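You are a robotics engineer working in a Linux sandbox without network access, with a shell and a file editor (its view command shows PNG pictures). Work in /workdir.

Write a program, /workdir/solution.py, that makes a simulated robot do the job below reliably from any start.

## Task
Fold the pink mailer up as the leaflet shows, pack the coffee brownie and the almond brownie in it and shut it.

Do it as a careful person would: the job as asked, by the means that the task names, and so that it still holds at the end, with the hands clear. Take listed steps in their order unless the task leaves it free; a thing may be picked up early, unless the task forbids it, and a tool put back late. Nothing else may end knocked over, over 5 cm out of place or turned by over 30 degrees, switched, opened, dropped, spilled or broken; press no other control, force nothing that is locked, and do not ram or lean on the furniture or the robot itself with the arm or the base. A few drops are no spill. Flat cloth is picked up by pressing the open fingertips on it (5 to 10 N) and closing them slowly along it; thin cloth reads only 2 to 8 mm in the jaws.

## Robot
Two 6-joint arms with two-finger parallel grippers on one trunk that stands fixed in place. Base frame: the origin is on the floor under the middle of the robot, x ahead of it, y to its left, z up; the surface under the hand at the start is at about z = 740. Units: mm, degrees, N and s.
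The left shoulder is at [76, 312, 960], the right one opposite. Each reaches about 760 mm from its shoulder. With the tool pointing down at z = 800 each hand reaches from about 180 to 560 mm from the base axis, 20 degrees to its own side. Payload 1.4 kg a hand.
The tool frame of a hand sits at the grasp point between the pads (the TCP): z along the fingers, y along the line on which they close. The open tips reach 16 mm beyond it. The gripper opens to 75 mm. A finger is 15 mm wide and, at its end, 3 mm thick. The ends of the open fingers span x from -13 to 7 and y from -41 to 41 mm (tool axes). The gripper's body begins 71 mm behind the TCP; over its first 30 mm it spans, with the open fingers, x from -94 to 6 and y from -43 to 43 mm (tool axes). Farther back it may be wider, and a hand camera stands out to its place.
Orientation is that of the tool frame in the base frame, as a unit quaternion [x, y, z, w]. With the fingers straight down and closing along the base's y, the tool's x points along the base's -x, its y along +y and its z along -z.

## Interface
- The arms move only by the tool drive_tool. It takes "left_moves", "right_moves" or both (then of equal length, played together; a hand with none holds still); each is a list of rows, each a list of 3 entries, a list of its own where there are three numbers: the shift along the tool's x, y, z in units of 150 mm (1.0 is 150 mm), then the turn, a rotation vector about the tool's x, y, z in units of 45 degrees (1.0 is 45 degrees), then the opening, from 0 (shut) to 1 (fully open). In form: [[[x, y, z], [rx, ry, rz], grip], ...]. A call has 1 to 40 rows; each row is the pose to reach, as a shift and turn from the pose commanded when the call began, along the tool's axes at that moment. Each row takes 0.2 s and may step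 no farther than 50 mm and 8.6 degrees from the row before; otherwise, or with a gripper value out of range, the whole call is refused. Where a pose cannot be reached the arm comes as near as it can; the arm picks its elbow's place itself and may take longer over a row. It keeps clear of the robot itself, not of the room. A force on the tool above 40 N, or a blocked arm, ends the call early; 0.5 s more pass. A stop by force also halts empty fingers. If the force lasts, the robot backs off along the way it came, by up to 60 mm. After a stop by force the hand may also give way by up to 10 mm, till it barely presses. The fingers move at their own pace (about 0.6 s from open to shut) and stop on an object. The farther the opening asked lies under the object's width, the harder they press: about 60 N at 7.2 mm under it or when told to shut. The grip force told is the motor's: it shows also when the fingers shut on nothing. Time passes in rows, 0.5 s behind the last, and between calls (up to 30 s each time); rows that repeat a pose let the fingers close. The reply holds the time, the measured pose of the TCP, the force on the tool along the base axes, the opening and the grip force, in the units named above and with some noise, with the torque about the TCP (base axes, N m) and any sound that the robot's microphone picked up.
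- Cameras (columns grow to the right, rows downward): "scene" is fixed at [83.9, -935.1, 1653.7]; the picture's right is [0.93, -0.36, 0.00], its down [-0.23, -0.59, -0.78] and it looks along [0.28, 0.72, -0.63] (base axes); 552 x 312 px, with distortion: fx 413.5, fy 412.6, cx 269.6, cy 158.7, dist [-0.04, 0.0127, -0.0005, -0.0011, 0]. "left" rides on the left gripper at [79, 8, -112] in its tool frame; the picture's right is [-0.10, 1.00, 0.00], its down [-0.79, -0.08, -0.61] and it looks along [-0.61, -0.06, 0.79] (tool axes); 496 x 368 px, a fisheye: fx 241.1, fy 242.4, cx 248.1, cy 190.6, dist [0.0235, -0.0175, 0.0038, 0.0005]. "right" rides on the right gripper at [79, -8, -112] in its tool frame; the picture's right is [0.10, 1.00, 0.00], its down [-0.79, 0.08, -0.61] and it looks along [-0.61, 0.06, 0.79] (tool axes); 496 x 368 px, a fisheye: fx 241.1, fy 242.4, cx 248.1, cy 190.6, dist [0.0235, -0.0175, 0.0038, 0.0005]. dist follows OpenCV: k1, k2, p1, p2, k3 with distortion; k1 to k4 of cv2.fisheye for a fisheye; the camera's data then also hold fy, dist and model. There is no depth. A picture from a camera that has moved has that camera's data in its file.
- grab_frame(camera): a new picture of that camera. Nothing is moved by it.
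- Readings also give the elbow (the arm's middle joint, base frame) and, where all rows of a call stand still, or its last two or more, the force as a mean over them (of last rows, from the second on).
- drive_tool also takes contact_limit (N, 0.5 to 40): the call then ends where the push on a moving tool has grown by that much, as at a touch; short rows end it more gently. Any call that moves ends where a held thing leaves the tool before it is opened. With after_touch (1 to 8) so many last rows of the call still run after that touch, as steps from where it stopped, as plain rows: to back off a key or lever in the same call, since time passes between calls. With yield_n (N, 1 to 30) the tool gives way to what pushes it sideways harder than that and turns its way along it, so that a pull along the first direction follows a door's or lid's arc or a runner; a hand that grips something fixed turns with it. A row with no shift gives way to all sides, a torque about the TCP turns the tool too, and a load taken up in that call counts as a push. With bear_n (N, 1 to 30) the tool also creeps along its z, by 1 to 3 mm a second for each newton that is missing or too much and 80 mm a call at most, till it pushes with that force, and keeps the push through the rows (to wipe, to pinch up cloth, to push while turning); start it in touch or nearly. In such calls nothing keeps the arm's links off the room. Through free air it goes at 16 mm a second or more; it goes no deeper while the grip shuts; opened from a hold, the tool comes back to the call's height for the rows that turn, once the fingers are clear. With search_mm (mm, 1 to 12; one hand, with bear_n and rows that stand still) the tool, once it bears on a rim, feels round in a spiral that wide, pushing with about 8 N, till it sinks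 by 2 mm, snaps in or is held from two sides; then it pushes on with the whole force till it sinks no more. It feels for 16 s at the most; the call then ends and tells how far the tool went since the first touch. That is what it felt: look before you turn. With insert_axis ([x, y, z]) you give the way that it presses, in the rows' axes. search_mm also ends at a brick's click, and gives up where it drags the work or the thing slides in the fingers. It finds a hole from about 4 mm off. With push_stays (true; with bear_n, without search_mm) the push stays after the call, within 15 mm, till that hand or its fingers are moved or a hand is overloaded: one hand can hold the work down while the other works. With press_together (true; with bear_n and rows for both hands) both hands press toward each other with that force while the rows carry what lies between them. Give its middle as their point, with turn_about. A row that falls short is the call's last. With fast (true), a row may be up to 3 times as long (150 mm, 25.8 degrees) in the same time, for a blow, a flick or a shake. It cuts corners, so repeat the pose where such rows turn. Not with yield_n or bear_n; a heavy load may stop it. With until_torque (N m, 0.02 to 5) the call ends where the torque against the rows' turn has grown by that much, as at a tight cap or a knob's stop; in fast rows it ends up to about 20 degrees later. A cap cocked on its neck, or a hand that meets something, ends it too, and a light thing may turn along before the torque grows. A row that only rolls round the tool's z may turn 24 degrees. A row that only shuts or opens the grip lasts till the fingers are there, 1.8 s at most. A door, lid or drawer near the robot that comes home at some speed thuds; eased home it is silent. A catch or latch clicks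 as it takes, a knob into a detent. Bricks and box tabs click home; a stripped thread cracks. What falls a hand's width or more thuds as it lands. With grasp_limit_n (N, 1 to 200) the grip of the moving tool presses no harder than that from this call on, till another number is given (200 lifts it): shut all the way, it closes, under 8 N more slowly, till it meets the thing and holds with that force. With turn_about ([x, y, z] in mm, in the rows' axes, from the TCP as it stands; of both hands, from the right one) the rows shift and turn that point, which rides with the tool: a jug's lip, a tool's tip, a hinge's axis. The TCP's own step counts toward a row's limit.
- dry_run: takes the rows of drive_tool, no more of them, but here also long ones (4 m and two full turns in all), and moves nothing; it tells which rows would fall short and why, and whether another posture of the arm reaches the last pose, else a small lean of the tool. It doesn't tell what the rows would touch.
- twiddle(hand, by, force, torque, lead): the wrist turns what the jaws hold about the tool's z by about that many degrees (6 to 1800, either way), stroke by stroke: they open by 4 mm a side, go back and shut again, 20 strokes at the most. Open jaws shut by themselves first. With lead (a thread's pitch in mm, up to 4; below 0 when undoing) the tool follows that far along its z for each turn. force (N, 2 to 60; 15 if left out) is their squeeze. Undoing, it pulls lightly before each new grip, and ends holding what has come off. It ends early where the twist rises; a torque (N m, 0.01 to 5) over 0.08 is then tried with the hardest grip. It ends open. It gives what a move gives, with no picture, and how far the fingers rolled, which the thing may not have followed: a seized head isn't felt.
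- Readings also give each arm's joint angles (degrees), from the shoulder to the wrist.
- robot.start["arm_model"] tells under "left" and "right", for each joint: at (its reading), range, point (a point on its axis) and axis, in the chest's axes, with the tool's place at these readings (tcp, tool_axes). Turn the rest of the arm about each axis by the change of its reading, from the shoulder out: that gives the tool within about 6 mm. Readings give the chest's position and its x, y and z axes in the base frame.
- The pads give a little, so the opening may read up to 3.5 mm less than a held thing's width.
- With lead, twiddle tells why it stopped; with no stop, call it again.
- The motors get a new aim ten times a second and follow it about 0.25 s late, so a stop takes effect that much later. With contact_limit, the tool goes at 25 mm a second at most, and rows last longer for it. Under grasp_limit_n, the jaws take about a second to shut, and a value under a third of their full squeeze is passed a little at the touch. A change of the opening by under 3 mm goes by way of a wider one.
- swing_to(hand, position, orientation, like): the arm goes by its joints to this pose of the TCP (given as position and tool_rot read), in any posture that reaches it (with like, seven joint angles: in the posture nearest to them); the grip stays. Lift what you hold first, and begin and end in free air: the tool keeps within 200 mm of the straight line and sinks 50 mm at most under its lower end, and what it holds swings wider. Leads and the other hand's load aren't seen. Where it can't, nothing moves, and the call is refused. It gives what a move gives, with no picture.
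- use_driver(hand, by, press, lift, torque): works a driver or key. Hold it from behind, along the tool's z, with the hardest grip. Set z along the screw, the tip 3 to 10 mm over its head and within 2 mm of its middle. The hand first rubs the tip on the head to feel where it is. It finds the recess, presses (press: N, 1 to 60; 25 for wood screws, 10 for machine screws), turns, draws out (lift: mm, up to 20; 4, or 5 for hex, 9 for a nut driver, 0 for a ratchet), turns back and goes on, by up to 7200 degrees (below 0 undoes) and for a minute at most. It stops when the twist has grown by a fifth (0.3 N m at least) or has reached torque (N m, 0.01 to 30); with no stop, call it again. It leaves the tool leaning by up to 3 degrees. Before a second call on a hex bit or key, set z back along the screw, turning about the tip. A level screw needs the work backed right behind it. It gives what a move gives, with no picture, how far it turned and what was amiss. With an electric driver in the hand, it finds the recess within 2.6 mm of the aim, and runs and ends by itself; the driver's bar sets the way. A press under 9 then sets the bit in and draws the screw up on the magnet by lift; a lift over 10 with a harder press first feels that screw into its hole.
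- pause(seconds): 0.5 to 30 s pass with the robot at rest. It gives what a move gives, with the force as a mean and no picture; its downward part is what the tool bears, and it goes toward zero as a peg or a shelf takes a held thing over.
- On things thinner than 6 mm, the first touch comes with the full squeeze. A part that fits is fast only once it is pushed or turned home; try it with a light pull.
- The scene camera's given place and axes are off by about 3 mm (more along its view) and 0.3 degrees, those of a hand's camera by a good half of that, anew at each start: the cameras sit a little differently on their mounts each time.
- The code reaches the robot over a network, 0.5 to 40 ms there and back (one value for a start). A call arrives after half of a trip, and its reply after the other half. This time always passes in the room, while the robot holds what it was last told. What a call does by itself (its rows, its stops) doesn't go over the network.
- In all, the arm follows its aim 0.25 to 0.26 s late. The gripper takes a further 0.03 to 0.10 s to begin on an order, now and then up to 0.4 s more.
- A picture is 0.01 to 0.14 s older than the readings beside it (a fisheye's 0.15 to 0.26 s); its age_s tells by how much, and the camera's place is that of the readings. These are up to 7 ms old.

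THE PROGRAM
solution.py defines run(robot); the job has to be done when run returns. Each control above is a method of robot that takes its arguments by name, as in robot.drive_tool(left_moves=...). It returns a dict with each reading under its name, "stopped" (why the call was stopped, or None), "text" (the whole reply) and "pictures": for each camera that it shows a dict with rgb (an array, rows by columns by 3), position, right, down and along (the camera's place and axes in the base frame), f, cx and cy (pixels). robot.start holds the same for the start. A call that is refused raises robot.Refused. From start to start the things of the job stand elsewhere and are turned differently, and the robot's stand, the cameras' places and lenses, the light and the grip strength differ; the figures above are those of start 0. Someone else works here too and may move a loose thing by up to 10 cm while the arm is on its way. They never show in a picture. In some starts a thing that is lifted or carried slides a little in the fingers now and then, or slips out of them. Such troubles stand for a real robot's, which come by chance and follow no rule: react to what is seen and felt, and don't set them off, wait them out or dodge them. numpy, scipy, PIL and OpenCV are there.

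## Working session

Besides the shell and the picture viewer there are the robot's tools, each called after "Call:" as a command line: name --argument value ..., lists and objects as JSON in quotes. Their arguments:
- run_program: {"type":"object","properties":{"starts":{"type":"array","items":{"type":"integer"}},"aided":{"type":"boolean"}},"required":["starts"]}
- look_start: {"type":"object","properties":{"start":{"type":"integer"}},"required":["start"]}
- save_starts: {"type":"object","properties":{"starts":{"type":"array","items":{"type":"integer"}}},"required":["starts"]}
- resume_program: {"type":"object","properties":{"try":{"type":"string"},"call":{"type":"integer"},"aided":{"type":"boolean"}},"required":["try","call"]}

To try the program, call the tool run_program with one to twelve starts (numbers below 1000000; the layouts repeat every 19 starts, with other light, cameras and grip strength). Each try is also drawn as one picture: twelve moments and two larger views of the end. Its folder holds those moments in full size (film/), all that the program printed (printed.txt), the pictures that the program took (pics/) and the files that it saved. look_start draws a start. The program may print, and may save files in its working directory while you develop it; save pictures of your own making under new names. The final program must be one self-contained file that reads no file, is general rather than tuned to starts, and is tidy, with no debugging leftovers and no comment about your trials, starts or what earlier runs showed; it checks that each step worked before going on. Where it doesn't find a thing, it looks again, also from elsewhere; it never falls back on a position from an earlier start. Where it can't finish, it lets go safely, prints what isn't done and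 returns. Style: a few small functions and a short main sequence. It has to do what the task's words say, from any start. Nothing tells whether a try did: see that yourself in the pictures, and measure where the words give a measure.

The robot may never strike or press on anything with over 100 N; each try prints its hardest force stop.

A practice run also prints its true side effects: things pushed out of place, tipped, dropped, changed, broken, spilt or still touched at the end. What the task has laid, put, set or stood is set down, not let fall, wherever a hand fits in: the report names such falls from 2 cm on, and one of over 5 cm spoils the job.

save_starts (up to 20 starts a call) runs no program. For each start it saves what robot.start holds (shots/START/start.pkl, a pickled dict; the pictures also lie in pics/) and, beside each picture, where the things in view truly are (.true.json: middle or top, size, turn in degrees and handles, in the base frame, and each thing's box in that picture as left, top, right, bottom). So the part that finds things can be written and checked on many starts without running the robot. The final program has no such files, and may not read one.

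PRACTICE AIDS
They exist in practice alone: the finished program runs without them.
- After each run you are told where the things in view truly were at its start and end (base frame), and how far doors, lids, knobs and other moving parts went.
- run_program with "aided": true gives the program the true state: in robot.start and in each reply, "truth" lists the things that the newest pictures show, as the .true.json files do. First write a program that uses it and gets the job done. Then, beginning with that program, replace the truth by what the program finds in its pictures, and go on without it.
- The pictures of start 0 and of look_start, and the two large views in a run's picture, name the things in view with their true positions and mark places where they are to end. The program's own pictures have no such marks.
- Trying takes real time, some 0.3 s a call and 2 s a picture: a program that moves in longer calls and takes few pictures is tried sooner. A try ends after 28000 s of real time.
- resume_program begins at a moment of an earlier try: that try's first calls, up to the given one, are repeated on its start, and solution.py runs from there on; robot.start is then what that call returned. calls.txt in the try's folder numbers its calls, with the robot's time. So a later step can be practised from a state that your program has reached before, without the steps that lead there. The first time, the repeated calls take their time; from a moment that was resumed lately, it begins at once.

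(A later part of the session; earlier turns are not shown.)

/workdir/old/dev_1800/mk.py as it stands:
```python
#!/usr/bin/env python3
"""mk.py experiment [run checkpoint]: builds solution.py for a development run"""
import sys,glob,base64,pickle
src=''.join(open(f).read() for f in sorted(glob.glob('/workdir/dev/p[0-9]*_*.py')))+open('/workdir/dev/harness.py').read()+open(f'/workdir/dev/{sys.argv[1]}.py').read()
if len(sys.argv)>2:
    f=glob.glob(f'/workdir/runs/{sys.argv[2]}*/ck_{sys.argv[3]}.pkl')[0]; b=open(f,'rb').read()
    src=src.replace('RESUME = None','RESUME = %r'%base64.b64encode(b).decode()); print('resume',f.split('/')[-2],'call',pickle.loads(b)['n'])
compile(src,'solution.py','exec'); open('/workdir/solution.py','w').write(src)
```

```bash
cd /workdir/dev; cat p8_pack.py p9_lid.py p9z_main.py
```

```text
# ---------------------------------------------------------------- the brownies

LEAN = 12


def viewing(arm, p):
    """A pose from which the hand's camera looks down on a point of the table."""
    target = apply(inv(ROBOT), [p[0], p[1], TABLE]) * [arm.side, 1, 1]
    out = target - [300, 60, 0]
    eye = target + unit(out) * (np.clip(np.linalg.norm(out) - 110, 170, 320) - np.linalg.norm(out)) + Z * 340
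    R = turn(np.cross(Z, unit(out)) * 13) @ facing(target - eye, -out)
    return pose(eye - R @ [80, 0, -134], R)


def find(hands, name):
    """Looks for a brownie where it was last seen, then all over the table."""
    last, side = hands.brownies[name], -1 if name == "almond" else 1
    places = [] if last is None else [last[:2, 3]]
    for place in places + [(x, y * side) for y in (350, 20, -350) for x in (480, 300, 620)]:
        arm = hands.nearest(place)
        if hands.other(arm).place[1, 3] * arm.side < 280:
            park(hands, hands.other(arm))
        hands.play(Path(arm).jaws(0).swing(viewing(arm, place)).wait(1))
        hands.brownies[name] = find_brownie(hands.look(arm), name, place, 260, hands.far)
        if hands.brownies[name] is not None:
            return hands.brownies[name]
    raise NotDone(f"the {name} brownie was not found")


def grasps(arm, brownie, leans):
    """The best way to take a brownie across its width with one of these leans: its frame and the lean. None if out of reach."""
    def mark(frame, lean):
        path = Path(arm, frame, PAD)
        tools = [path.frame @ T @ path.tool for T in (leaning([0, 0, 9], lean), above(lean))]
        trunk = min(max(x - 210, z - 905) for T in tools for x, _, z in apply(T, [(80, 0, -118), (-80, 0, -85), (-44, 0, -170)]))
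        return min(*map(arm.room, tools), trunk, 12) - abs(lean) / 8

    best = max(((brownie @ pose(R=turn(Z * flip)), lean) for flip in (0, 180) for lean in leans), key=lambda way: mark(*way))
    return best if mark(*best) > -abs(best[1]) / 8 else None


def above(lean):
    return leaning([0, 0, 34], lean) @ pose(-Z * 55)


def pick(hands, arm, name, leans):
    """Takes a brownie, after a last look from close above, and lifts it a little. Gives the hand's lean, or None."""
    for _ in range(3):
        brownie = hands.brownies[name]
        way = grasps(arm, brownie, leans)
        if way is None:
            return None
        hands.place(Path(arm, way[0], PAD).jaws(75).swing(above(way[1])).wait(1), within=3)
        found = find_brownie(hands.look(arm), name, brownie[:, 3], 130, hands.far)
        if found is None:
            return None
        hands.brownies[name] = found
        if np.linalg.norm(apart(brownie, found)[:2]) < 15 and abs(found[:, 0] @ brownie[:, 0]) > cos(12):
            break
    else:
        return None
    frame, lean = found @ pose(R=turn(Z * 180 * (found[:, 0] @ way[0][:, 0] < 0))), way[1]
    hands.place(Path(arm, frame, PAD).to(leaning([0, 0, 30], lean), pace=15), within=2.5)
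    hands.play(Path(arm, frame, PAD).to(leaning([0, 0, 9], lean), pace=5).wait(1).jaws(0, 9), grasp_limit_n=20)
    report(hands, 'gripped')
    hands.play(Path(arm, frame, PAD).by(Z * 16, pace=8, push=Z * 1.2).wait(1))
    report(hands, 'lifted', 'scene')
    if 34 < arm.gap < 46:
        return lean
    withdraw(hands)
    return None


def set_down(hands, arm, frame, down):
    hands.play(Path(arm, frame, PAD).to(down, push=-Z * 2, pace=4).wait(2))
    report(hands, 'down', 'scene')
    hands.play(Path(arm, frame, PAD).jaws(46, 4).to(push=[0, 0, 0]).to(down @ pose(-Z * 25), pace=8).to(down @ pose(-Z * 95), pace=18))


def clear_away(hands, name, leans=(0, 15, -15, 30, -30, 45)):
    """Sees to it that a brownie lies out of the way of the folding, and within easy reach."""
    for _ in range(6):
        brownie = find(hands, name)
        arm = hands.nearest(brownie[:, 3] - hands.box[:, 3])
        clear = max(400, 25 - (apply(hands.box, OUTLINE)[:, 1] * arm.side).min())
        if (apply(brownie, np.pad(WRAPPER, ((0, 0), (0, 1))))[:, 1] * -arm.side).min() > clear and grasps(arm, brownie, [LEAN]):
            return
        others = [T[:2, 3] for key, T in hands.brownies.items() if key != name and T is not None]
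        goal = next(p for p in (np.array([x, -arm.side * (clear + 45)]) for x in (385, 520, 250)) if all(np.linalg.norm(p - q) > 120 for q in others))
        try:
            if grasps(arm, brownie, leans) is None:
                way = goal - brownie[:2, 3]
                trail = np.linspace(0, min(220, np.linalg.norm(way)), 25)[:, None] * [*unit(way), 0] + brownie[:3, 3] + Z * 18.5
                slide(hands, {arm: trail}, 4)
                hands.brownies[name] = pose(trail[-1] - trail[0]) @ brownie
            elif (lean := pick(hands, arm, name, leans)) is not None:
                down = leaning([abs(goal[1]), goal[0], 8], lean, -90)
                hands.place(Path(arm, ROBOT, PAD).swing(pose(Z * 17) @ down), within=4)
                set_down(hands, arm, ROBOT, down)
                hands.brownies[name] = lying(*goal, 0)
        except Bumped:
            withdraw(hands)
    raise NotDone(f"the {name} brownie could not be moved out of the way")


def is_packed(hands, brownie):
    return (abs(apply(inv(hands.box) @ brownie, np.pad(WRAPPER, ((0, 0), (0, 1))))[:, :2]) < [84, 60]).all()


def pack(hands, name, v, tilt):
    """Lays a brownie lengthwise in the box, so far behind its middle; the hand tilts away from the wall."""
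    down = hinge([0, v, 14], X * -tilt) @ leaning([0, v, 14], LEAN)
    for _ in range(5):
        brownie = find(hands, name)
        if is_packed(hands, brownie):
            return
        arm = hands.nearest(brownie[:, 3] - hands.box[:, 3])
        try:
            if grasps(arm, brownie, [LEAN]) is None:
                clear_away(hands, name)
            elif pick(hands, arm, name, [LEAN]) is not None:
                hands.play(hands.path(arm, PAD).swing(pose([230, -20 - v, 14]) @ down).to(pose([175, -20 - v, 80]) @ down, pace=22))
                hands.place(hands.path(arm, PAD).to(down @ pose(-Z * 82), pace=25), within=2.5)
                hands.play(hands.path(arm, PAD).to(down @ pose(-Z * 30), pace=12).to(down @ pose(-Z * 14), pace=8))
                set_down(hands, arm, hands.box, down)
                hands.brownies[name] = hands.box @ pose(Y * v)
        except Bumped:
            withdraw(hands)
        locate(hands)
    raise NotDone(f"the {name} brownie is not in the box")


# ---------------------------------------------------------------- the lid

LOWERED, PROPPED = 130, 133


def on_lid(hands, panel, slant, bend=0):
    """The pose of a wing or the tuck when the lid stands at this slant."""
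    back = np.interp(slant, (85, 120), (85, 90))
    return folded(panel, {"back": back, "lid": slant - back, panel: bend})


def at_wing(hands, bend, slant, out=0):
    """The pose of the jaws astride a wing, or so far drawn back from it."""
    along = [-cos(48), -sin(48), 0]
    return on_lid(hands, ("wing", 1), slant, bend) @ pose([WING + 22, 190, 0], facing(along, -Y)) @ pose(-Z * out)


def fold_wings(hands):
    """Each hand takes a wing and turns it in; together they lower the lid till the wings are between the walls."""
    first = hands.angles["back"] + hands.angles["lid"]
    hands.place(*[hands.path(arm, PAD).jaws(66).swing(at_wing(hands, 22, first + 4, 90)).to(at_wing(hands, 22, first + 2, 55), pace=15)
                  for arm in hands.both], within=2.5)
    hands.play(*[hands.path(arm, PAD).to(at_wing(hands, 22, first), pace=10).jaws(6, 3).jaws(0, 3) for arm in hands.both], grasp_limit_n=25)
    report(hands, 'gripped', 'scene')
    paths = [hands.path(arm, PAD) for arm in hands.both]
    for bend, slant in ((40, 78), (60, 82), (78, 88), (88, 98), (93, 108), (94, 119), (93, LOWERED)):
        for path in paths:
            path.to(at_wing(hands, bend, slant), push=-Z * 0.7, pace=10)
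    hands.play(*[path.wait(2) for path in paths])
    report(hands, 'lowered', 'scene')


def leave_wing(hands, arm):
    hands.play(hands.path(arm, PAD).jaws(30, 3).to(at_wing(hands, 88, LOWERED), push=[0, 0, 0]).to(at_wing(hands, 84, LOWERED - 4, 75), pace=14)
               .to(leaning([220, -75, 130], 50, -35)))
    report(hands, 'left the wing', 'scene')


def prop_lid(hands, arm):
    """Lays the closed fingers across the rim, where they stop the wing's edge and so the lid."""
    prop = leaning([86, -40, 62], 43, 0, 180)
    hands.place(hands.path(arm, TOE).jaws(0).swing(pose([70, -10, 30]) @ prop).to(pose([28, 0, 10]) @ prop, pace=14), within=2)
    hands.play(hands.path(arm, TOE).to(pose(Z * 6) @ prop, pace=6).to(prop, push=-Z * 8, pace=2).wait(1))
    report(hands, 'propped', 'scene')


def pinch_tuck(hands, path, bend, slant, push):
    """Brings the near fingertip to the outside of the tuck and the far one, once it reaches, as far down the lid."""
    reach, tilt = table(bend, (0, 48, 14), (60, 45, 8), (90, 43, 3), (130, 40, 3))
    gap = min(75, 2 * reach * cos(bend / 2) + 3)
    near = apply(on_lid(hands, "tuck", slant, bend), [10, LID + reach, -2])
    return path.jaws(gap).to(jaws_at(near, max(tilt, slant + bend / 2 - 180)) @ pose(-Y * gap / 2), push=push, pace=7)


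def jaws_at(p, tilt):
    """A pose with the jaws closing across the lid's front edge, tilted towards the robot."""
    return pose(p, turn(X * tilt) @ leaning(p, 12)[:3, :3])


def tuck_in(hands, arm):
    """The jaws squeeze the tuck against the propped lid, then steer it behind the front wall."""
    other = hands.other(arm)
    leave_wing(hands, arm)
    start = pinch_tuck(hands, hands.path(arm), -16, LOWERED - 2, None).T
    hands.place(hands.path(arm).jaws(75).swing(pose([130, -10, 10]) @ start).to(pose([40, 0, 15]) @ start).to(start, pace=12), within=2.5)
    hands.play(pinch_tuck(hands, hands.path(arm), 2, LOWERED, -Z * 0.4).wait(1))
    report(hands, 'on tuck', 'scene')
    leave_wing(hands, other)
    prop_lid(hands, other)
    more = np.zeros(3)
    for bend in (10, 22, 36, 52, 68, 84, 100, 115, 130):
        axes = on_lid(hands, "tuck", PROPPED, bend)[:3, :3]
        force = np.array([0, 0.3 + bend / 110, min(3.9, 0.8 + bend / 7)]) + more
        path = pinch_tuck(hands, hands.path(arm), bend, PROPPED, axes @ force)
        hands.play(path.wait(1))
        more += 0.5 * (arm.felt() @ path.frame[:3, :3] @ axes - force) * [0, 1, 1]
    report(hands, f'tuck folded {more}', 'scene')
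    hands.play(hands.path(arm).to(push=[0, 0.5, -1.5], rows=3))
    hands.play(hands.path(other, TOE).to(push=[0, 0, 0]).by([35, 0, 3], pace=9).by([50, 0, 30]))
    report(hands, 'unpropped', 'scene')
    path = hands.path(arm)
    for slant in (142, 150, 156, 161):
        pinch_tuck(hands, path, 130, slant, [0, -0.3, -1.8])
    for slant, gap, tilt in ((162, 40, 27), (164, 54, 8), (170, 70, 0), (177, 70, -6), (183, 70, -8)):
        far = apply(on_lid(hands, "tuck", slant), [10, LID - 40, -2])
        path.jaws(gap).to(jaws_at(far, tilt) @ pose(Y * gap / 2), push=-Z * 3.5, pace=7)
    hands.play(path.to(push=-Z * 7).wait(2))
    report(hands, 'pressed', 'scene')
    hands.play(lift_off(hands, arm, 60))
    report(hands, 'lid free', 'scene')


# ---------------------------------------------------------------- the job

WORK = 435
SIDE_WALL = ("outer", "rim", "inner")


def bend(hands, step, arm, expected, least):
    """Repeats a step till the panels that it bends are seen to stand at this angle at least."""
    for _ in range(5):
        bring(hands)
        try:
            step(hands, arm)
        except Bumped:
            withdraw(hands)
        locate(hands, expected)
        if min(hands.angles[name] for name, angle in expected.items() if angle > least) > least:
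            return
    raise NotDone(f"step {step.__name__} did not bend the card far enough")


def clear_table(hands):
    for name in hands.brownies:
        clear_away(hands, name)
    locate(hands)


def back_station(hands, room):
    """The back wall is worked where that much room is left before the leaflet; turned a little where it is far off."""
    x = min(hands.far - room, WORK - 10)
    return x, -90 - np.clip((x - 385) / 4, 0, 10)


def begin_back(hands):
    hands.station = back_station(hands, 312) if hands.far > 630 else (hands.far - 290, -55)
    bring(hands)
    if min(len(arm.sights) for arm in hands.both) < 7:
        calibrate(hands)
        locate(hands)
    bend(hands, loosen_back, hands.right, {"back": 20}, 11)
    hands.station = back_station(hands, 312)
    bend(hands, start_back, hands.right, {"back": 45, "lid": -5}, 30)


def raise_back(hands):
    if hands.box[0, 3] < 375:
        hands.station = back_station(hands, 228)
    bend(hands, finish_back, hands.right, {"back": 73}, 56)
    hands.station = WORK, -90


def raise_front(hands):
    for arm in hands.both:
        bend(hands, loosen_side, arm, {("inner", arm.side): 18}, 9)
    bend(hands, loosen_front, hands.right, {"front": 16}, 9)
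    bend(hands, push_front, hands.right, {"front": 74}, 58)


def turn_ears(hands):
    for arm in hands.both:
        bend(hands, fold_ears, arm, {("front ear", arm.side): 85, ("back ear", arm.side): 85}, 60)


def raise_side(hands, arm, first):
    """Rolls a side up till it clicks, and keeps hold of it."""
    for _ in range(3):
        try:
            if first:
                square_walls(hands, arm)
            roll_side(hands, arm)
            if lock_side(hands, arm, hands.other(arm) if first else None):
                home = [(name, arm.side) for name in (*SIDE_WALL, "front ear", "back ear")]
                hands.angles.update(dict.fromkeys(home, 90), front=88, back=88)
                hands.locked.update(home, ["front"])
                return
            let_go(hands, arm)
        except Bumped:
            pass
        withdraw(hands)
        locate(hands, {(name, arm.side): 60 for name in SIDE_WALL})
    raise NotDone(f"the {arm.name} side wall did not click home")


def raise_sides(hands):
    raise_side(hands, hands.right, True)
    locate(hands, arms=[hands.left])
    raise_side(hands, hands.left, False)
    let_go(hands, *hands.both)
    locate(hands)


def pack_both(hands):
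    pack(hands, "almond", 27, -13)
    pack(hands, "coffee", -20, 10)


def shut_lid(hands):
    locate(hands)
    fold_wings(hands)
    tuck_in(hands, hands.right)
    hands.angles.update({"back": 88, ("wing", 1): 90, ("wing", -1): 90})
    locate(hands, {"lid": 90, "tuck": 88})


STEPS = (calibrate, clear_table, begin_back, raise_back, raise_front, turn_ears, raise_sides, pack_both, shut_lid)


def run(robot):
    hands = Hands(robot)
    try:
        for step in STEPS:
            step(hands)
    except (NotDone, robot.Refused) as trouble:
        print(f"Not done, from {step.__name__} on: {trouble}")
```

```bash
cd /workdir/dev; cat harness.py all.py mk.py; cat sec.sh steps.py
```

```text
# ---- development harness
import pickle, time, base64, sys, os, traceback
np.set_printoptions(precision=1, suppress=True, linewidth=200)
LOGF = None
PICS = False       # report() takes a scene picture
SUPERVISE = True   # a wrong measure is replaced by the truth
def log(*a):
    global LOGF
    if LOGF is None: LOGF = open('log.txt', 'w')
    print(*a, file=LOGF, flush=True)
NOTES = []
def note(*a): NOTES.append(' '.join(map(str, a)))
def notes(): s = '; '.join(NOTES); NOTES.clear(); return s
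class Spy:
    def __init__(s, robot, n=0):
        s.robot, s.start, s.Refused, s.n, s.truth, s.shots, s.hands, s.t, s.fits, s.when = robot, robot.start, robot.Refused, n, {}, [], None, 0, [], {}
        s.note(robot.start)
    def note(s, r, picture=True):
        if picture:
            s.fresh = {t['name'].replace('pink mailer ', ''): t for t in r.get('truth') or []}
            s.truth.update(s.fresh); s.when.update(dict.fromkeys(s.fresh, s.n))
        s.t = r.get('t', s.t)
    def __getattr__(s, name):
        def call(**k):
            r = getattr(s.robot, name)(**k); s.n += 1; s.note(r, name == 'grab_frame')
            if r.get('stopped'): log(f'  #{s.n} STOPPED', r['stopped'][:110], '@', where())
            extra = [l for l in r['text'].split('\n') if l and not l.startswith(('left_', 'right_', 'chest', 't:', 'left joints', 'right joints', 'taken', 'stops so far', 'stopped in'))]
            if extra and name != 'dry_run': log(f'  #{s.n} t={s.t}', extra, '@', where())
            if name == 'grab_frame':
                p = r['pictures'][k['camera']]; arm = getattr(s.hands, k['camera'], None)
                s.shots.append(dict(n=s.n, cam=k['camera'], pic=p, truth=dict(s.fresh), tools={a.name: (a.place, a.gap) for a in s.hands.both}, box=s.hands.box, at=where()))
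            return r
        return call
    def dump(s): pickle.dump(s.shots, open('shots.pkl', 'wb')); pickle.dump(s.fits, open('fits.pkl', 'wb'))
def where():
    f, out = sys._getframe(2), []
    while f and f.f_code.co_name not in ('experiment', 'run'):
        if f.f_code.co_name not in ('send', 'play', 'place', 'look', '<lambda>', 'report', 'call', 'spied'): out.append(f'{f.f_code.co_name}:{f.f_lineno - f.f_code.co_firstlineno}')
        f = f.f_back
    return '<'.join(out[:3])
plain_look = Hands.look
def spied_look(self, arm=None):
    camera = plain_look(self, arm); self.robot.shots[-1]['pose'] = camera.pose; camera.n = self.robot.n
    return camera
spied_look.__code__ = spied_look.__code__.replace(co_name='look')
Hands.look = spied_look
LONG = {'front': 'front wall', 'back': 'back wall', 'lid': 'lid', 'tuck': 'tuck flap', **{(k, s): w + ' ' + n for s, w in ((1, 'right'), (-1, 'left')) for k, n in {'front ear': 'front ear', 'back ear': 'back ear', 'wing': 'lid wing', 'outer': 'outer wall', 'rim': 'wall top', 'inner': 'inner wall'}.items()}}
SHORT = {n: {'front': 'F', 'back': 'B', 'lid': 'Lid', 'tuck': 'Tk'}.get(n) or 'LR'[n[1] > 0] + {'front ear': 'fe', 'back ear': 'be', 'wing': 'w', 'outer': 'o', 'rim': 'r', 'inner': 'i'}[n[0]] for n in LONG}
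def angles(spy):
    m = spy.fresh.get('pink mailer')
    now = {SHORT[n]: round(spy.fresh[l]['now']) for n, l in LONG.items() if 'now' in spy.fresh.get(l, {})}
    if m: now['box'] = '%d,%d,%d,%d' % (*m['centre'][:2], m['yaw'], m['tilt'])
    for b in ('almond', 'coffee'):
        t = spy.fresh.get(b + ' brownie')
        if t: now[b[:3]] = '%d,%d,%d,%d' % (*np.round(np.array(t['centre']) / 2) * 2, t['yaw'])
    old = vars(spy).setdefault('told', {}); new = {k: v for k, v in now.items() if (v != old.get(k) if isinstance(v, str) else abs(v - old.get(k, 0)) > 1)}; old.update(new)
    return ' '.join(f'{k}={v}' for k, v in new.items())
def report(hands, tag, cam=None):
    spy = hands.robot
    if cam and PICS: hands.look()
    B = inv(hands.box)
    log(f'#{spy.n} {tag}:', angles(spy) if cam else '', *[f'| {a.name[0]} tip{ints(apply(B @ a.place, a.point))} off{ints(B[:3, :3] @ (apply(a.place, a.point) - apply(a.aim, a.point)))} F{ints(B[:3, :3] @ a.felt())} g{a.gap:.0f}' for a in hands.both if a.place[2, 3] < 930 and moved(a)])
def moved(a):
    old = getattr(a, 'reported', None); now = np.r_[a.place[:3, 3], a.gap, a.push]
    if old is None or abs(now - old).max() > 1.5: a.reported = now; return True
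def ints(v): return '(' + ','.join(str(int(round(x))) for x in v) + ')'
def true_state(spy, since):
    T = {k: v for k, v in spy.truth.items() if spy.when[k] >= since}; Q, A = [], []
    for n, p, a in [('front wall', -1j * END, -1), ('back wall', 1j * END, 1), ('right outer wall', SIDE, -1j), ('left outer wall', -SIDE, 1j)]:
        if n in T: Q.append((complex(*T[n]['pivot'][:2]), p)); A.append(complex(*T[n]['axis'][:2]) / a)
    if 'pink mailer' in T: Q.append((complex(*T['pink mailer']['centre'][:2]), 0)); A.append(np.exp(1j * np.radians(T['pink mailer']['yaw'])))
    if not Q: return None, {}
    r = np.mean(A); r /= abs(r); c = np.mean([q - r * p for q, p in Q])
    return lying(c.real, c.imag, np.degrees(np.angle(r))), {n: T[l]['now'] for n, l in LONG.items() if l in T}
plain_fit = fit_mailer
def fit_mailer(cameras, box, angles_, unsure=(), locked=()):
    t0 = time.process_time(); out = plain_fit(cameras, box, angles_, unsure, locked); spy = SPY; t0 = time.process_time() - t0
    B, A = true_state(spy, cameras[0].n)
    if B is not None and not cameras[0].fisheye: spy.hands.seen_off = out[0] @ inv(B)
    off = getattr(spy.hands, 'off', np.eye(4))
    spy.fits.append(dict(ns=[c.n for c in cameras], box=box, angles=dict(angles_), unsure=list(unsure), locked=set(locked), out=out, true=(B, A), off=off))
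    if B is not None and cameras[0].fisheye: B = off @ B
    if NOTES: log('   .', notes())
    if B is None:
        log(f'#{spy.n} fit {out[2]:.2f} at {ints([*out[0][:2, 3], heading(out[0][:, 0])])}', ' '.join(f'{SHORT[n]}={a:.0f}' for n, a in out[1].items() if n in SHORT and a)); return out
    d = apart(np.eye(4), inv(B) @ out[0])
    log(f'#{spy.n} fit {out[2]:.2f} {t0:.1f}s true{ints([*B[:2, 3], heading(B[:, 0])])} err({d[0]:.1f},{d[1]:.1f},{d[5]:.1f})', ' '.join(f'{SHORT[n]}={a:.0f}' + (f'[{out[1][n]:.0f}]' if abs(out[1][n] - a) > 3 else '') for n, a in A.items() if abs(a) > 3 or abs(out[1][n]) > 3))
    if SUPERVISE and cameras[0].fisheye and (np.hypot(*d[:2]) > 5 or abs(d[5]) > 2.5 or out[2] < 0.7 or any(abs(out[1][n] - A[n]) > 12 for n in A if n in unsure)):
        log('   SUPERVISED'); return B, {**out[1], **{n: a for n, a in A.items() if abs(a) > 3}}, 1
    return out
plain_blank = fit_blank
def fit_blank(*a):
    SPY.hands.off = getattr(SPY.hands, 'seen_off', np.eye(4)); return plain_blank(*a)
plain_brownie = find_brownie
def find_brownie(camera, name, *a, **k):
    out = plain_brownie(camera, name, *a, **k); t = SPY.fresh.get(name + ' brownie')
    if t or out is not None:
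        true = t and np.r_[apply(getattr(SPY.hands, 'off', np.eye(4)), t['centre'])[:2], t['yaw']]; got = None if out is None else np.r_[out[:2, 3], heading(out[:, 0])]
        log(f'#{SPY.n} {name} true {ints([*t["centre"], t["yaw"], t["tilt"]]) if t else None}', 'not found' if out is None else f'err {np.r_[(got - true)[:2], (got[2] - true[2] + 90) % 180 - 90]}' if t else f'got {got}', notes())
    return out
def checkpoint(hands, tag):
    spy = hands.robot
    state = {k: v for k, v in vars(hands).items() if k not in ('robot', 'left', 'right', 'both', 'reply', 'play', 'give_up')}
    pickle.dump(dict(n=spy.n, t=spy.t, tag=tag, state=state, arms=[vars(a) for a in hands.both]), open(f'ck_{tag}.pkl', 'wb')); log(f'== checkpoint {tag} call {spy.n} t={spy.t}')
RESUME = []
def begin(robot):
    global SPY
    cks = [pickle.loads(base64.b64decode(r)) for r in RESUME]
    ck = min(cks, key=lambda c: abs(c['t'] - robot.start['t']) / 20 + sum(np.linalg.norm(a['reading'][:3, 3] - robot.start[a['name'] + '_position']) for a in c['arms'])) if cks and robot.start['t'] > 1 else None
    SPY = spy = Spy(robot, ck['n'] if ck else 0)
    if not ck:
        hands = Hands(spy)
    else:
        hands = Hands.__new__(Hands); hands.robot = spy; vars(hands).update(ck['state'])
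        hands.both = hands.left, hands.right = Arm.__new__(Arm), Arm.__new__(Arm)
        for a, v in zip(hands.both, ck['arms']): vars(a).update(v)
    spy.hands = hands; spy.tag = ck and ck['tag']
    return hands
def steps(hands, last=None):
    names = [s.__name__ for s in STEPS]
    for step in STEPS[names.index(hands.robot.tag) if hands.robot.tag else 0:]:
        checkpoint(hands, step.__name__); step(hands)
        if step.__name__ == last: break
    checkpoint(hands, 'end')
def run(robot):
    t0 = time.time(); hands = begin(robot)
    try: experiment(hands)
    except Exception as e:
        log('FAILED', repr(e), '@', '<'.join(f'{f.name}:{f.lineno}' for f in traceback.extract_tb(e.__traceback__)[:1:-1])); print(repr(e)[:200])
    hands.robot.dump(); log('wall', round(time.time() - t0), 'sim', hands.robot.t)
def traced(hands, n, cam='scene', least=12):
    """long paths are played n rows at a time, with a report after each part"""
    def play(*paths, **o):
        count = max(len(p.rows) for p in paths)
        if count < least or not any(r[2].any() and r[2][2] > -12 for p in paths for r in p.rows): return Hands.play(hands, *paths, **o)
        rows = [p.wait(count - len(p.rows)).rows for p in paths]
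        for i in range(0, count, n):
            for p, r in zip(paths, rows): p.rows = r[i:i + n]
            Hands.play(hands, *paths, **o); report(hands, f'row {i + n}', cam)
    if n: hands.play = play
    else: vars(hands).pop('play', None)
def experiment(hands):
    steps(hands)
#!/usr/bin/env python3
"""mk.py experiment [run:checkpoint ...]: builds solution.py for a development run"""
import sys,glob,base64,pickle
src=''.join(open(f).read() for f in sorted(glob.glob('/workdir/dev/p[0-9]*_*.py')))+open('/workdir/dev/harness.py').read()+open(f'/workdir/dev/{sys.argv[1]}.py').read()
R=[]
for a in sys.argv[2:]:
    run,tag=a.split(':'); f=glob.glob(f'/workdir/runs/{run}*/ck_{tag}.pkl')[0]; b=open(f,'rb').read()
    R.append(base64.b64encode(b).decode()); print('resume',f.split('/')[-2],'call',pickle.loads(b)['n'])
src=src.replace('RESUME = []','RESUME = %r'%R)
compile(src,'solution.py','exec'); open('/workdir/solution.py','w').write(src)
#!/bin/bash
# sec.sh run_start tag [width] [lines]: one section of a log
awk -v t="$2" '/^== checkpoint/{on=($3==t)} on' /workdir/runs/$1/log.txt | sed 's/; the commanded pose is now the measured one//; s/the held thing left the tool/unheld/' | cut -c1-${3:-200} | head -${4:-60}
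#!/usr/bin/env python3
"""steps.py run: each look after a step with the true[estimated] angles that should have changed, and stops"""
import sys,glob,pickle,re,numpy as np
for d in sorted(glob.glob(f'/workdir/runs/{sys.argv[1]}*'),key=lambda d:int(d.split('start')[1])):
    out=[]
    for f in pickle.load(open(d+'/fits.pkl','rb')):
        u=[n for n in f['unsure'] if len(f['unsure'])<8]
        if u: out.append(' '.join((n if isinstance(n,str) else 'LR'[n[1]>0]+n[0])[:3]+f"={f['true'][1].get(n,np.nan):.0f}".replace('nan','?')+(f"[{f['out'][1][n]:.0f}]" if not abs(f['out'][1][n]-f['true'][1].get(n,999))<5 else '') for n in u))
    print(d.split('start')[1]+':',', '.join(out))
    L=open(d+'/log.txt').read()
    for l in L.split('\n'):
        if ('STOPPED' in l and 'held thing' not in l) or 'leant' in l or 'out of reach' in l or 'FAILED' in l: print('     ',re.sub('; the commanded pose[^@]*','',l.strip())[:150])
```

```bash
cd /workdir/dev; cat pics.py fits.py util.py chain.py; ls ../runs | tail -15; cat sub.py
```

```text
#!/usr/bin/env python3
"""pics.py run scale cols n1 n2 ... [crop=l,t,r,b]: montage of the program's pictures by call number"""
import sys; sys.path.insert(0,'/workdir/dev')
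from util import *
S=pickle.load(open(glob.glob(f'/workdir/runs/{sys.argv[1]}*/shots.pkl')[0],'rb')); crop=None; ims=[]
for a in sys.argv[4:]:
    if a.startswith('crop='): crop=list(map(int,a[5:].split(',')))
for a in sys.argv[4:]:
    if a.isdigit():
        s=min(S,key=lambda s:abs(s['n']-int(a))); im=s['pic']['rgb'][:,:,::-1].copy()
        if crop and s['cam']=='scene': im=im[crop[1]:crop[3],crop[0]:crop[2]].copy()
        cv2.putText(im,str(s['n']),(3,12),0,0.4,(0,255,255),1); ims.append(im)
mont(ims,float(sys.argv[2]),int(sys.argv[3]))
"""offline tracker data"""
import sys,glob; sys.path.insert(0,'/workdir/dev')
from util import *
from chain import program
G=program(); globals().update({k:v for k,v in G.items() if not k.startswith('__') and k not in('start','truth','program')})
def cases(run):
    d=glob.glob(f'/workdir/runs/{run}*')[0]; S={s['n']:s for s in pickle.load(open(d+'/shots.pkl','rb'))}; F=pickle.load(open(d+'/fits.pkl','rb')); off=np.eye(4); out=[]
    for f in F:
        cams=[]
        for n in f['ns']:
            c=Camera(S[n]['pic']); c.pose=S[n]['pose']; c.rgb=S[n]['pic']['rgb']; cams.append(c)
        if not cams[0].fisheye:
            if f['true'][0] is not None: off=f['out'][0]@inv(f['true'][0])
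            continue
        if f['true'][0] is None: continue
        out.append(dict(f,cams=cams,B=f.get('off',off)@f['true'][0],A=f['true'][1],at=S[n]['at']))
    return out
def err(B,T): d=apart(np.eye(4),inv(B)@T); return np.array([d[0],d[1],d[5]])
def overlay(c,box,angles,img=None):
    im=(c.rgb[:,:,::-1] if img is None else cv2.cvtColor(np.uint8(np.clip(img*127+127,0,255)),cv2.COLOR_GRAY2BGR)).copy()
    for p in shape(box,angles): cv2.polylines(im,[np.int32(16*c.project(p))],True,(0,200,0),1,cv2.LINE_AA,4)
    return im
import sys,json,pickle,glob,os
sys.path.insert(0,'/workdir/dev')
import numpy as np, cv2
np.set_printoptions(precision=1,suppress=True,linewidth=200)
def load(*names):
    g={}
    exec('\n'.join(open(f'/workdir/dev/{n}.py').read() for n in names),g)
    return g
def picture(path):
    d=json.load(open(path[:-4]+'.json')); d['rgb']=cv2.imread(path)[:,:,::-1].copy(); return d
def truth(s):
    T={}
    for c in ['scene','right','left']:
        for t in json.load(open(f'/workdir/shots/{s}/pics/000_{c}.true.json'))['things']: T[t['name']]=t
    return T
def start(s): return pickle.load(open(f'/workdir/shots/{s}/start.pkl','rb'))
from mont import mont
"""kinematic dry run: trunk, limit, arm-arm clearance, leaflet need, the low zone, and hand-panel nearness"""
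import sys,glob; sys.path.insert(0,'/workdir/dev')
from util import *
def program(extra=''):
    G={}; exec(compile(''.join(open(f).read() for f in sorted(glob.glob('/workdir/dev/p[0-9]*_*.py')))+open('/workdir/dev/spheres.py').read()+extra,'prog','exec'),G)
    G.update(report=lambda *a,**k:None,note=lambda *a:None); return G
class Fake:
    start=start(17)
def rig(G):
    H=G['Hands']; W={}
    def reset(): W.clear(); W.update(told=999,arms=999,trunk=999,limit=99,far=0,table=99,low=[],t=0,at={})
    def play(self,*paths,**o):
        n=max(len(p.rows) for p in paths)
        for p in paths: p.wait(n-len(p.rows))
        f=sys._getframe(1)
        while f.f_code.co_name in('place','play','<lambda>'): f=f.f_back
        for i in range(n):
            for p in paths:
                a=p.arm; a.told=a.inverse(a.row(*p.rows[i])); a.angles=a.q; a.gap=a.grip*75 if a.grip or o.get('grasp_limit_n')!=20 and a.gap!=40 else 40; a.reading=a.forward(a.q)
            lim=min(min((p.arm.q-G['LOW']).min(),(G['HIGH']-p.arm.q).min(),p.arm.q[2]-21) for p in paths); v=dict(limit=lim)
            if i%2==0 or i==n-1:
                B=[a.balls(a.q,a.grip*75) for a in self.both]; A=np.vstack([b[7:] for b in B])
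                v.update(told=G['clearance'](*[a.balls(getattr(a,'told',a.q),a.grip*75) for a in self.both]),arms=G['clearance'](*B),
                   trunk=(np.linalg.norm(np.maximum(0,abs(A[:,:3]-[10,0,820])-[150,445,35]),axis=1)-A[:,3]).min(),table=(A[:,2]-A[:,3]-740)[A[:,3]>3].min())
                W['far']=max(W['far'],(A[:,0]+A[:,3]/.875-(A[:,2]-740)*.554)[abs(A[:,1])-A[:,3]<300].max(initial=0)); W['low'].append(A[A[:,2]-A[:,3]<772])
            for k in v:
                if v[k]<W[k]: W[k]=v[k]; W['at'][k]=f'{f.f_code.co_name}:{f.f_lineno-f.f_code.co_firstlineno}.{i}/{n}'
        W['t']+=n*.2+.5; self.heard='click'
    H.play=play; H.place=lambda self,*p,**k: play(self,*p); G['Arm'].felt=lambda a:a.push; H.look=lambda *a: None
    def fresh(x,y,yaw,angles,st=None):
        if st: Fake.start=st
        h=H(Fake); h.box=G['pose']([x,y,741.5],G['turn'](G['Z']*yaw)); h.angles={n:angles.get(n,angles.get(n[0],0)) for n in G['PANELS']}
        reset()
        if not st: h.play(*[G['Path'](a,G['over_mailer'](h)).jaws(0).swing(G['SURVEY']) for a in h.both]); reset()
        return h
    return fresh,W,reset
def line(W,far):
    return f"t{W['t']:.0f} "+(f"far+{W['far']-far:.0f} " if W['far']>far-5 else '')+' '.join(f"{k}={W[k]:.0f}@{W['at'][k]}" for k,l in dict(told=14,arms=10,trunk=28,limit=.01,table=2).items() if W[k]<l)
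FOOT=[698,770,704,654,716,769,822,642,752,592,675,708,613,722,768,708,817,700,610]
def whole(s):
    G=program(); fresh,W,reset=rig(G); T=truth(s); m=T['pink mailer']; h=fresh(*m['centre'][:2],m['yaw'],{},start(s)); h.far=FOOT[s]
    h.brownies={n:G['lying'](*T[n+' brownie']['centre'][:2],T[n+' brownie']['yaw']) for n in('almond','coffee')}
    G['see_table']=lambda h:G['stand_aside'](h,*h.both); G['fit_blank']=lambda *a:None; G['find_brownie']=lambda c,n,*a:h.brownies[n]
    G['fit_mailer']=lambda c,b,a,u=(),l=():(b,a,1)
    class C: pose=np.eye(4)
    G['Hands'].look=lambda *a:C; out=[]
    def cal(h):
        G['stand_aside'](h,*h.both)
        for a in h.both:
            fr=G['over_mailer'](h,(340,-30-40*a.side),(400,30-40*a.side)); V=[v for v in G['VIEWS'] if G['Path'](a,fr).room(v)>2]; a.sights=[0]*9
            if len(V)<9: out.append(f'   views {a.name} {len(V)}')
            for v in V: h.place(G['Path'](a,fr).swing(v))
            h.play(G['Path'](a,fr).swing(G['SURVEY'])); G['stand_aside'](h,a)
    total=0
    for step in (cal,)+G['STEPS'][1:]:
        reset()
        try: step(h)
        except G['NotDone'] as e: out.append(f'   {step.__name__} NOTDONE {e}')
        l=line(W,h.far); total+=W['t']
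        if len(l.split())>1: out.append(f'   {step.__name__} {l}')
    return f'{s} F{h.far} t{total:.0f}\n'+'\n'.join(out)
if __name__=='__main__':
    import multiprocessing as mp
    with mp.Pool(2) as p:
        for l in p.imap(whole,map(int,sys.argv[1:])): print(l)
046_start14
046_start17
046_start9
047_start14
047_start17
048_start0
048_start1
048_start12
048_start13
048_start14
048_start16
048_start2
048_start4
048_start6
048_start9
def sub(f,a,b):
    f='/workdir/dev/'+f; s=open(f).read(); assert s.count(a)==1,(f,a,s.count(a)); open(f,'w').write(s.replace(a,b))
```

```bash
cd /workdir; dev/sec.sh 048_start0 raise_sides 220 70
```

```text
== checkpoint raise_sides call 417 t=827.6
#423 landed: Rfe=90 Rbe=82 | l tip(-108,78,64) off(-1,3,-2) F(-1,-1,-5) g62 | r tip(98,-63,69) off(0,1,3) F(-1,1,-8) g0
#424 squared:  | l tip(-112,25,58) off(-5,-5,2) F(4,1,-15) g62 | r tip(98,-31,62) off(0,-4,4) F(-2,3,-14) g0
#426 pressed:  | l tip(-113,-10,57) off(-5,-8,1) F(4,3,-23) g50 | r tip(169,-20,115) off(1,7,8) F(-2,0,-3) g0
#433 rolled:  | l tip(-112,-10,58) off(-5,-9,1) F(4,3,-24) g48 | r tip(82,44,53) off(-8,20,29) F(-4,5,-13) g22
#435 rim 7 14 0:  | l tip(-112,-8,57) off(-5,-7,1) F(4,3,-23) g48 | r tip(84,-24,93) off(-11,18,27) F(-1,4,-27) g20
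  #438 STOPPED stopped in row 11 (right hand): the arm was blocked @ press_rim:3<lock_side:11<raise_side:7
  #439 STOPPED stopped in row 3 (right hand): unheld @ press_rim:3<lock_side:11<raise_side:7
  #440 STOPPED stopped in row 4 (right hand): unheld @ press_rim:3<lock_side:11<raise_side:7
  #441 STOPPED stopped in row 12 (right hand): unheld @ press_rim:3<lock_side:11<raise_side:7
  #442 STOPPED stopped in row 5 (right hand): the arm was blocked (hand on something outside); the commanded pose is now the  @ press_rim:3<lock_side:11<raise_side:7
#443 rim 10.2 28 -3:  | l tip(-156,-12,119) off(0,0,0) F(0,0,0) g48 | r tip(95,-40,64) off(0,2,-3) F(1,-3,-24) g10
#444 rim 7 14 -3:  | r tip(93,-35,71) off(-3,7,5) F(0,-2,-14) g9
  #445 t=895.5 ['heard: click, click'] @ press_rim:3<lock_side:11<raise_side:7
#445 rim 10.2 28 -6:  | r tip(93,-39,64) off(-3,3,-2) F(1,-3,-23) g12
#446 rim 7 14 -6:  | r tip(89,-34,70) off(-6,8,4) F(2,-3,-12) g11
#450 fit 0.92 0.2s true(447,0,-88) err(2.2,3.8,1.9) F=84[88] B=84 Rfe=90 Rbe=90 Ro=90 Rr=80[90] Ri=101[90] Lfe=90 Lbe=67
#457 rolled: F=84 B=84 Lid=-2 Rbe=90 Ro=90 Rr=80 Ri=101 box=446,-6,-88,0 | l tip(-83,11,14) off(6,-13,-10) F(0,1,-1) g16 | r tip(95,-47,70) off(2,11,4) F(-1,-5,-12) g10
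#459 rim 7 14 0:  | l tip(-100,-53,65) off(-4,-11,-1) F(2,6,-20) g7
#460 rim 10.2 27 0:  | l tip(-102,-57,57) off(-7,-15,-9) F(2,5,-29) g10
#461 rim 7 14 0:  | l tip(-100,-52,64) off(-4,-10,-2) F(2,5,-19) g7
#462 rim 10.2 27 -3:  | l tip(-102,-56,58) off(-6,-14,-8) F(1,5,-29) g10
#463 rim 7 14 -3:  | l tip(-99,-51,65) off(-3,-9,-1) F(2,5,-18) g7
#464 rim 10.2 28 -3:  | l tip(-102,-55,57) off(-6,-13,-9) F(1,4,-29) g10
#465 rim 7 14 -3:  | l tip(-99,-50,64) off(-3,-8,-1) F(2,4,-18) g8
#466 rim 10.2 28 -6:  | l tip(-102,-55,58) off(-6,-13,-8) F(1,4,-29) g10 | r tip(95,-45,70) off(2,13,4) F(-1,-6,-11) g10
#467 rim 7 14 -6:  | l tip(-99,-50,65) off(-3,-8,-1) F(1,4,-17) g8
#468 rim 10.2 30 0:  | l tip(-101,-54,60) off(-6,-11,-5) F(2,5,-33) g10
#469 rim 7 14 0:  | l tip(-99,-50,64) off(-4,-8,-2) F(2,5,-18) g6
#470 rim 10.2 30 -3:  | l tip(-102,-54,57) off(-6,-13,-10) F(1,3,-30) g11
#471 rim 7 14 -3:  | l tip(-98,-49,64) off(-3,-7,-1) F(1,4,-17) g9
#472 free:  | l tip(-97,-64,157) off(-1,-2,2) F(1,2,-2) g34
#479 fit 0.83 0.5s true(436,-12,-88) err(0.7,2.1,0.8) Rfe=90 Rbe=90 Ro=90 Rr=81[90] Ri=98[90] Lfe=75[91] Lbe=76[68] Lr=43[77] Li=28[60]
   SUPERVISED
#489 rolled: Ri=98 Lfe=75 Lbe=76 Lr=43 Li=28 box=435,-18,-88,0 | l tip(-84,16,20) off(7,-10,-6) F(1,2,-2) g18
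  #491 STOPPED stopped in row 4 (left hand): unheld @ press_rim:3<lock_side:4<raise_side:7
#492 rim 7 14 0:  | l tip(-88,-50,66) off(7,-8,0) F(-2,4,-16) g6
#493 rim 10.2 27 0:  | l tip(-94,-54,56) off(1,-12,-10) F(-2,2,-24) g11
  #494 STOPPED stopped in row 7 (left hand): unheld @ press_rim:3<lock_side:12<raise_side:7
#495 rim 7 14 0:  | l tip(-89,-49,64) off(7,-7,-2) F(-2,2,-14) g7
#496 rim 10.2 27 -3:  | l tip(-92,-53,57) off(4,-11,-9) F(-3,1,-23) g11
  #497 STOPPED stopped in row 7 (left hand): unheld @ press_rim:3<lock_side:12<raise_side:7
#498 rim 7 14 -3:  | l tip(-86,-48,64) off(9,-6,-2) F(-3,2,-13) g6
#499 rim 10.2 28 -3:  | l tip(-92,-53,56) off(4,-11,-10) F(-3,1,-24) g11
  #500 STOPPED stopped in row 7 (left hand): unheld @ press_rim:3<lock_side:12<raise_side:7
#501 rim 7 14 -3:  | l tip(-85,-48,65) off(11,-6,-1) F(-3,2,-13) g6
#502 rim 10.2 28 -6:  | l tip(-89,-52,57) off(6,-10,-9) F(-4,1,-24) g11
  #503 STOPPED stopped in row 7 (left hand): unheld @ press_rim:3<lock_side:12<raise_side:7
#504 rim 7 14 -6:  | l tip(-83,-47,64) off(13,-5,-2) F(-4,1,-12) g6
#505 rim 10.2 30 0:  | l tip(-94,-52,59) off(1,-9,-6) F(-1,2,-29) g11
  #506 STOPPED stopped in row 8 (left hand): unheld @ press_rim:3<lock_side:12<raise_side:7
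#507 rim 7 14 0:  | l tip(-91,-48,64) off(4,-6,-2) F(-1,2,-14) g7
#508 rim 10.2 30 -3:  | l tip(-94,-51,56) off(2,-10,-10) F(-2,0,-25) g11
#509 rim 7 14 -3:  | l tip(-89,-46,64) off(7,-4,-2) F(-2,1,-13) g6
#510 free:  | l tip(-96,-60,158) off(-1,2,3) F(1,0,-2) g34
#517 fit 0.83 0.5s true(444,-97,-88) err(1.0,1.8,0.4) F=85 B=84 Rfe=90 Rbe=90 Ro=90 Rr=81 Ri=98 Li=50[60]
#522 rolled: Li=50 box=443,-103,-88,0 | l tip(-83,12,14) off(7,-12,-10) F(0,0,0) g17
#524 rim 7 14 0:  | l tip(-87,-52,64) off(9,-10,-2) F(-2,3,-14) g7
#525 rim 10.2 27 0:  | l tip(-94,-56,55) off(2,-14,-11) F(-2,2,-24) g11
  #526 STOPPED stopped in row 7 (left hand): unheld @ press_rim:3<lock_side:12<raise_side:7
#527 rim 7 14 0:  | l tip(-87,-51,63) off(9,-9,-3) F(-3,2,-13) g7
#528 rim 10.2 27 -3:  | l tip(-91,-56,55) off(5,-14,-11) F(-3,2,-24) g11
  #529 STOPPED stopped in row 7 (left hand): unheld @ press_rim:3<lock_side:12<raise_side:7
#530 rim 7 14 -3:  | l tip(-84,-49,64) off(12,-7,-2) F(-4,1,-12) g8
#531 rim 10.2 28 -3:  | l tip(-89,-53,55) off(6,-11,-11) F(-4,1,-23) g11
#532 rim 7 14 -3:  | l tip(-84,-49,63) off(12,-7,-3) F(-4,1,-12) g7
#533 rim 10.2 28 -6:  | l tip(-87,-53,55) off(9,-11,-11) F(-4,1,-23) g10
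  #534 STOPPED stopped in row 7 (left hand): unheld @ press_rim:3<lock_side:12<raise_side:7
#535 rim 7 14 -6:  | l tip(-82,-48,64) off(14,-6,-2) F(-4,1,-12) g7
#536 rim 10.2 30 0:  | l tip(-93,-53,57) off(2,-10,-8) F(-1,2,-28) g11
```

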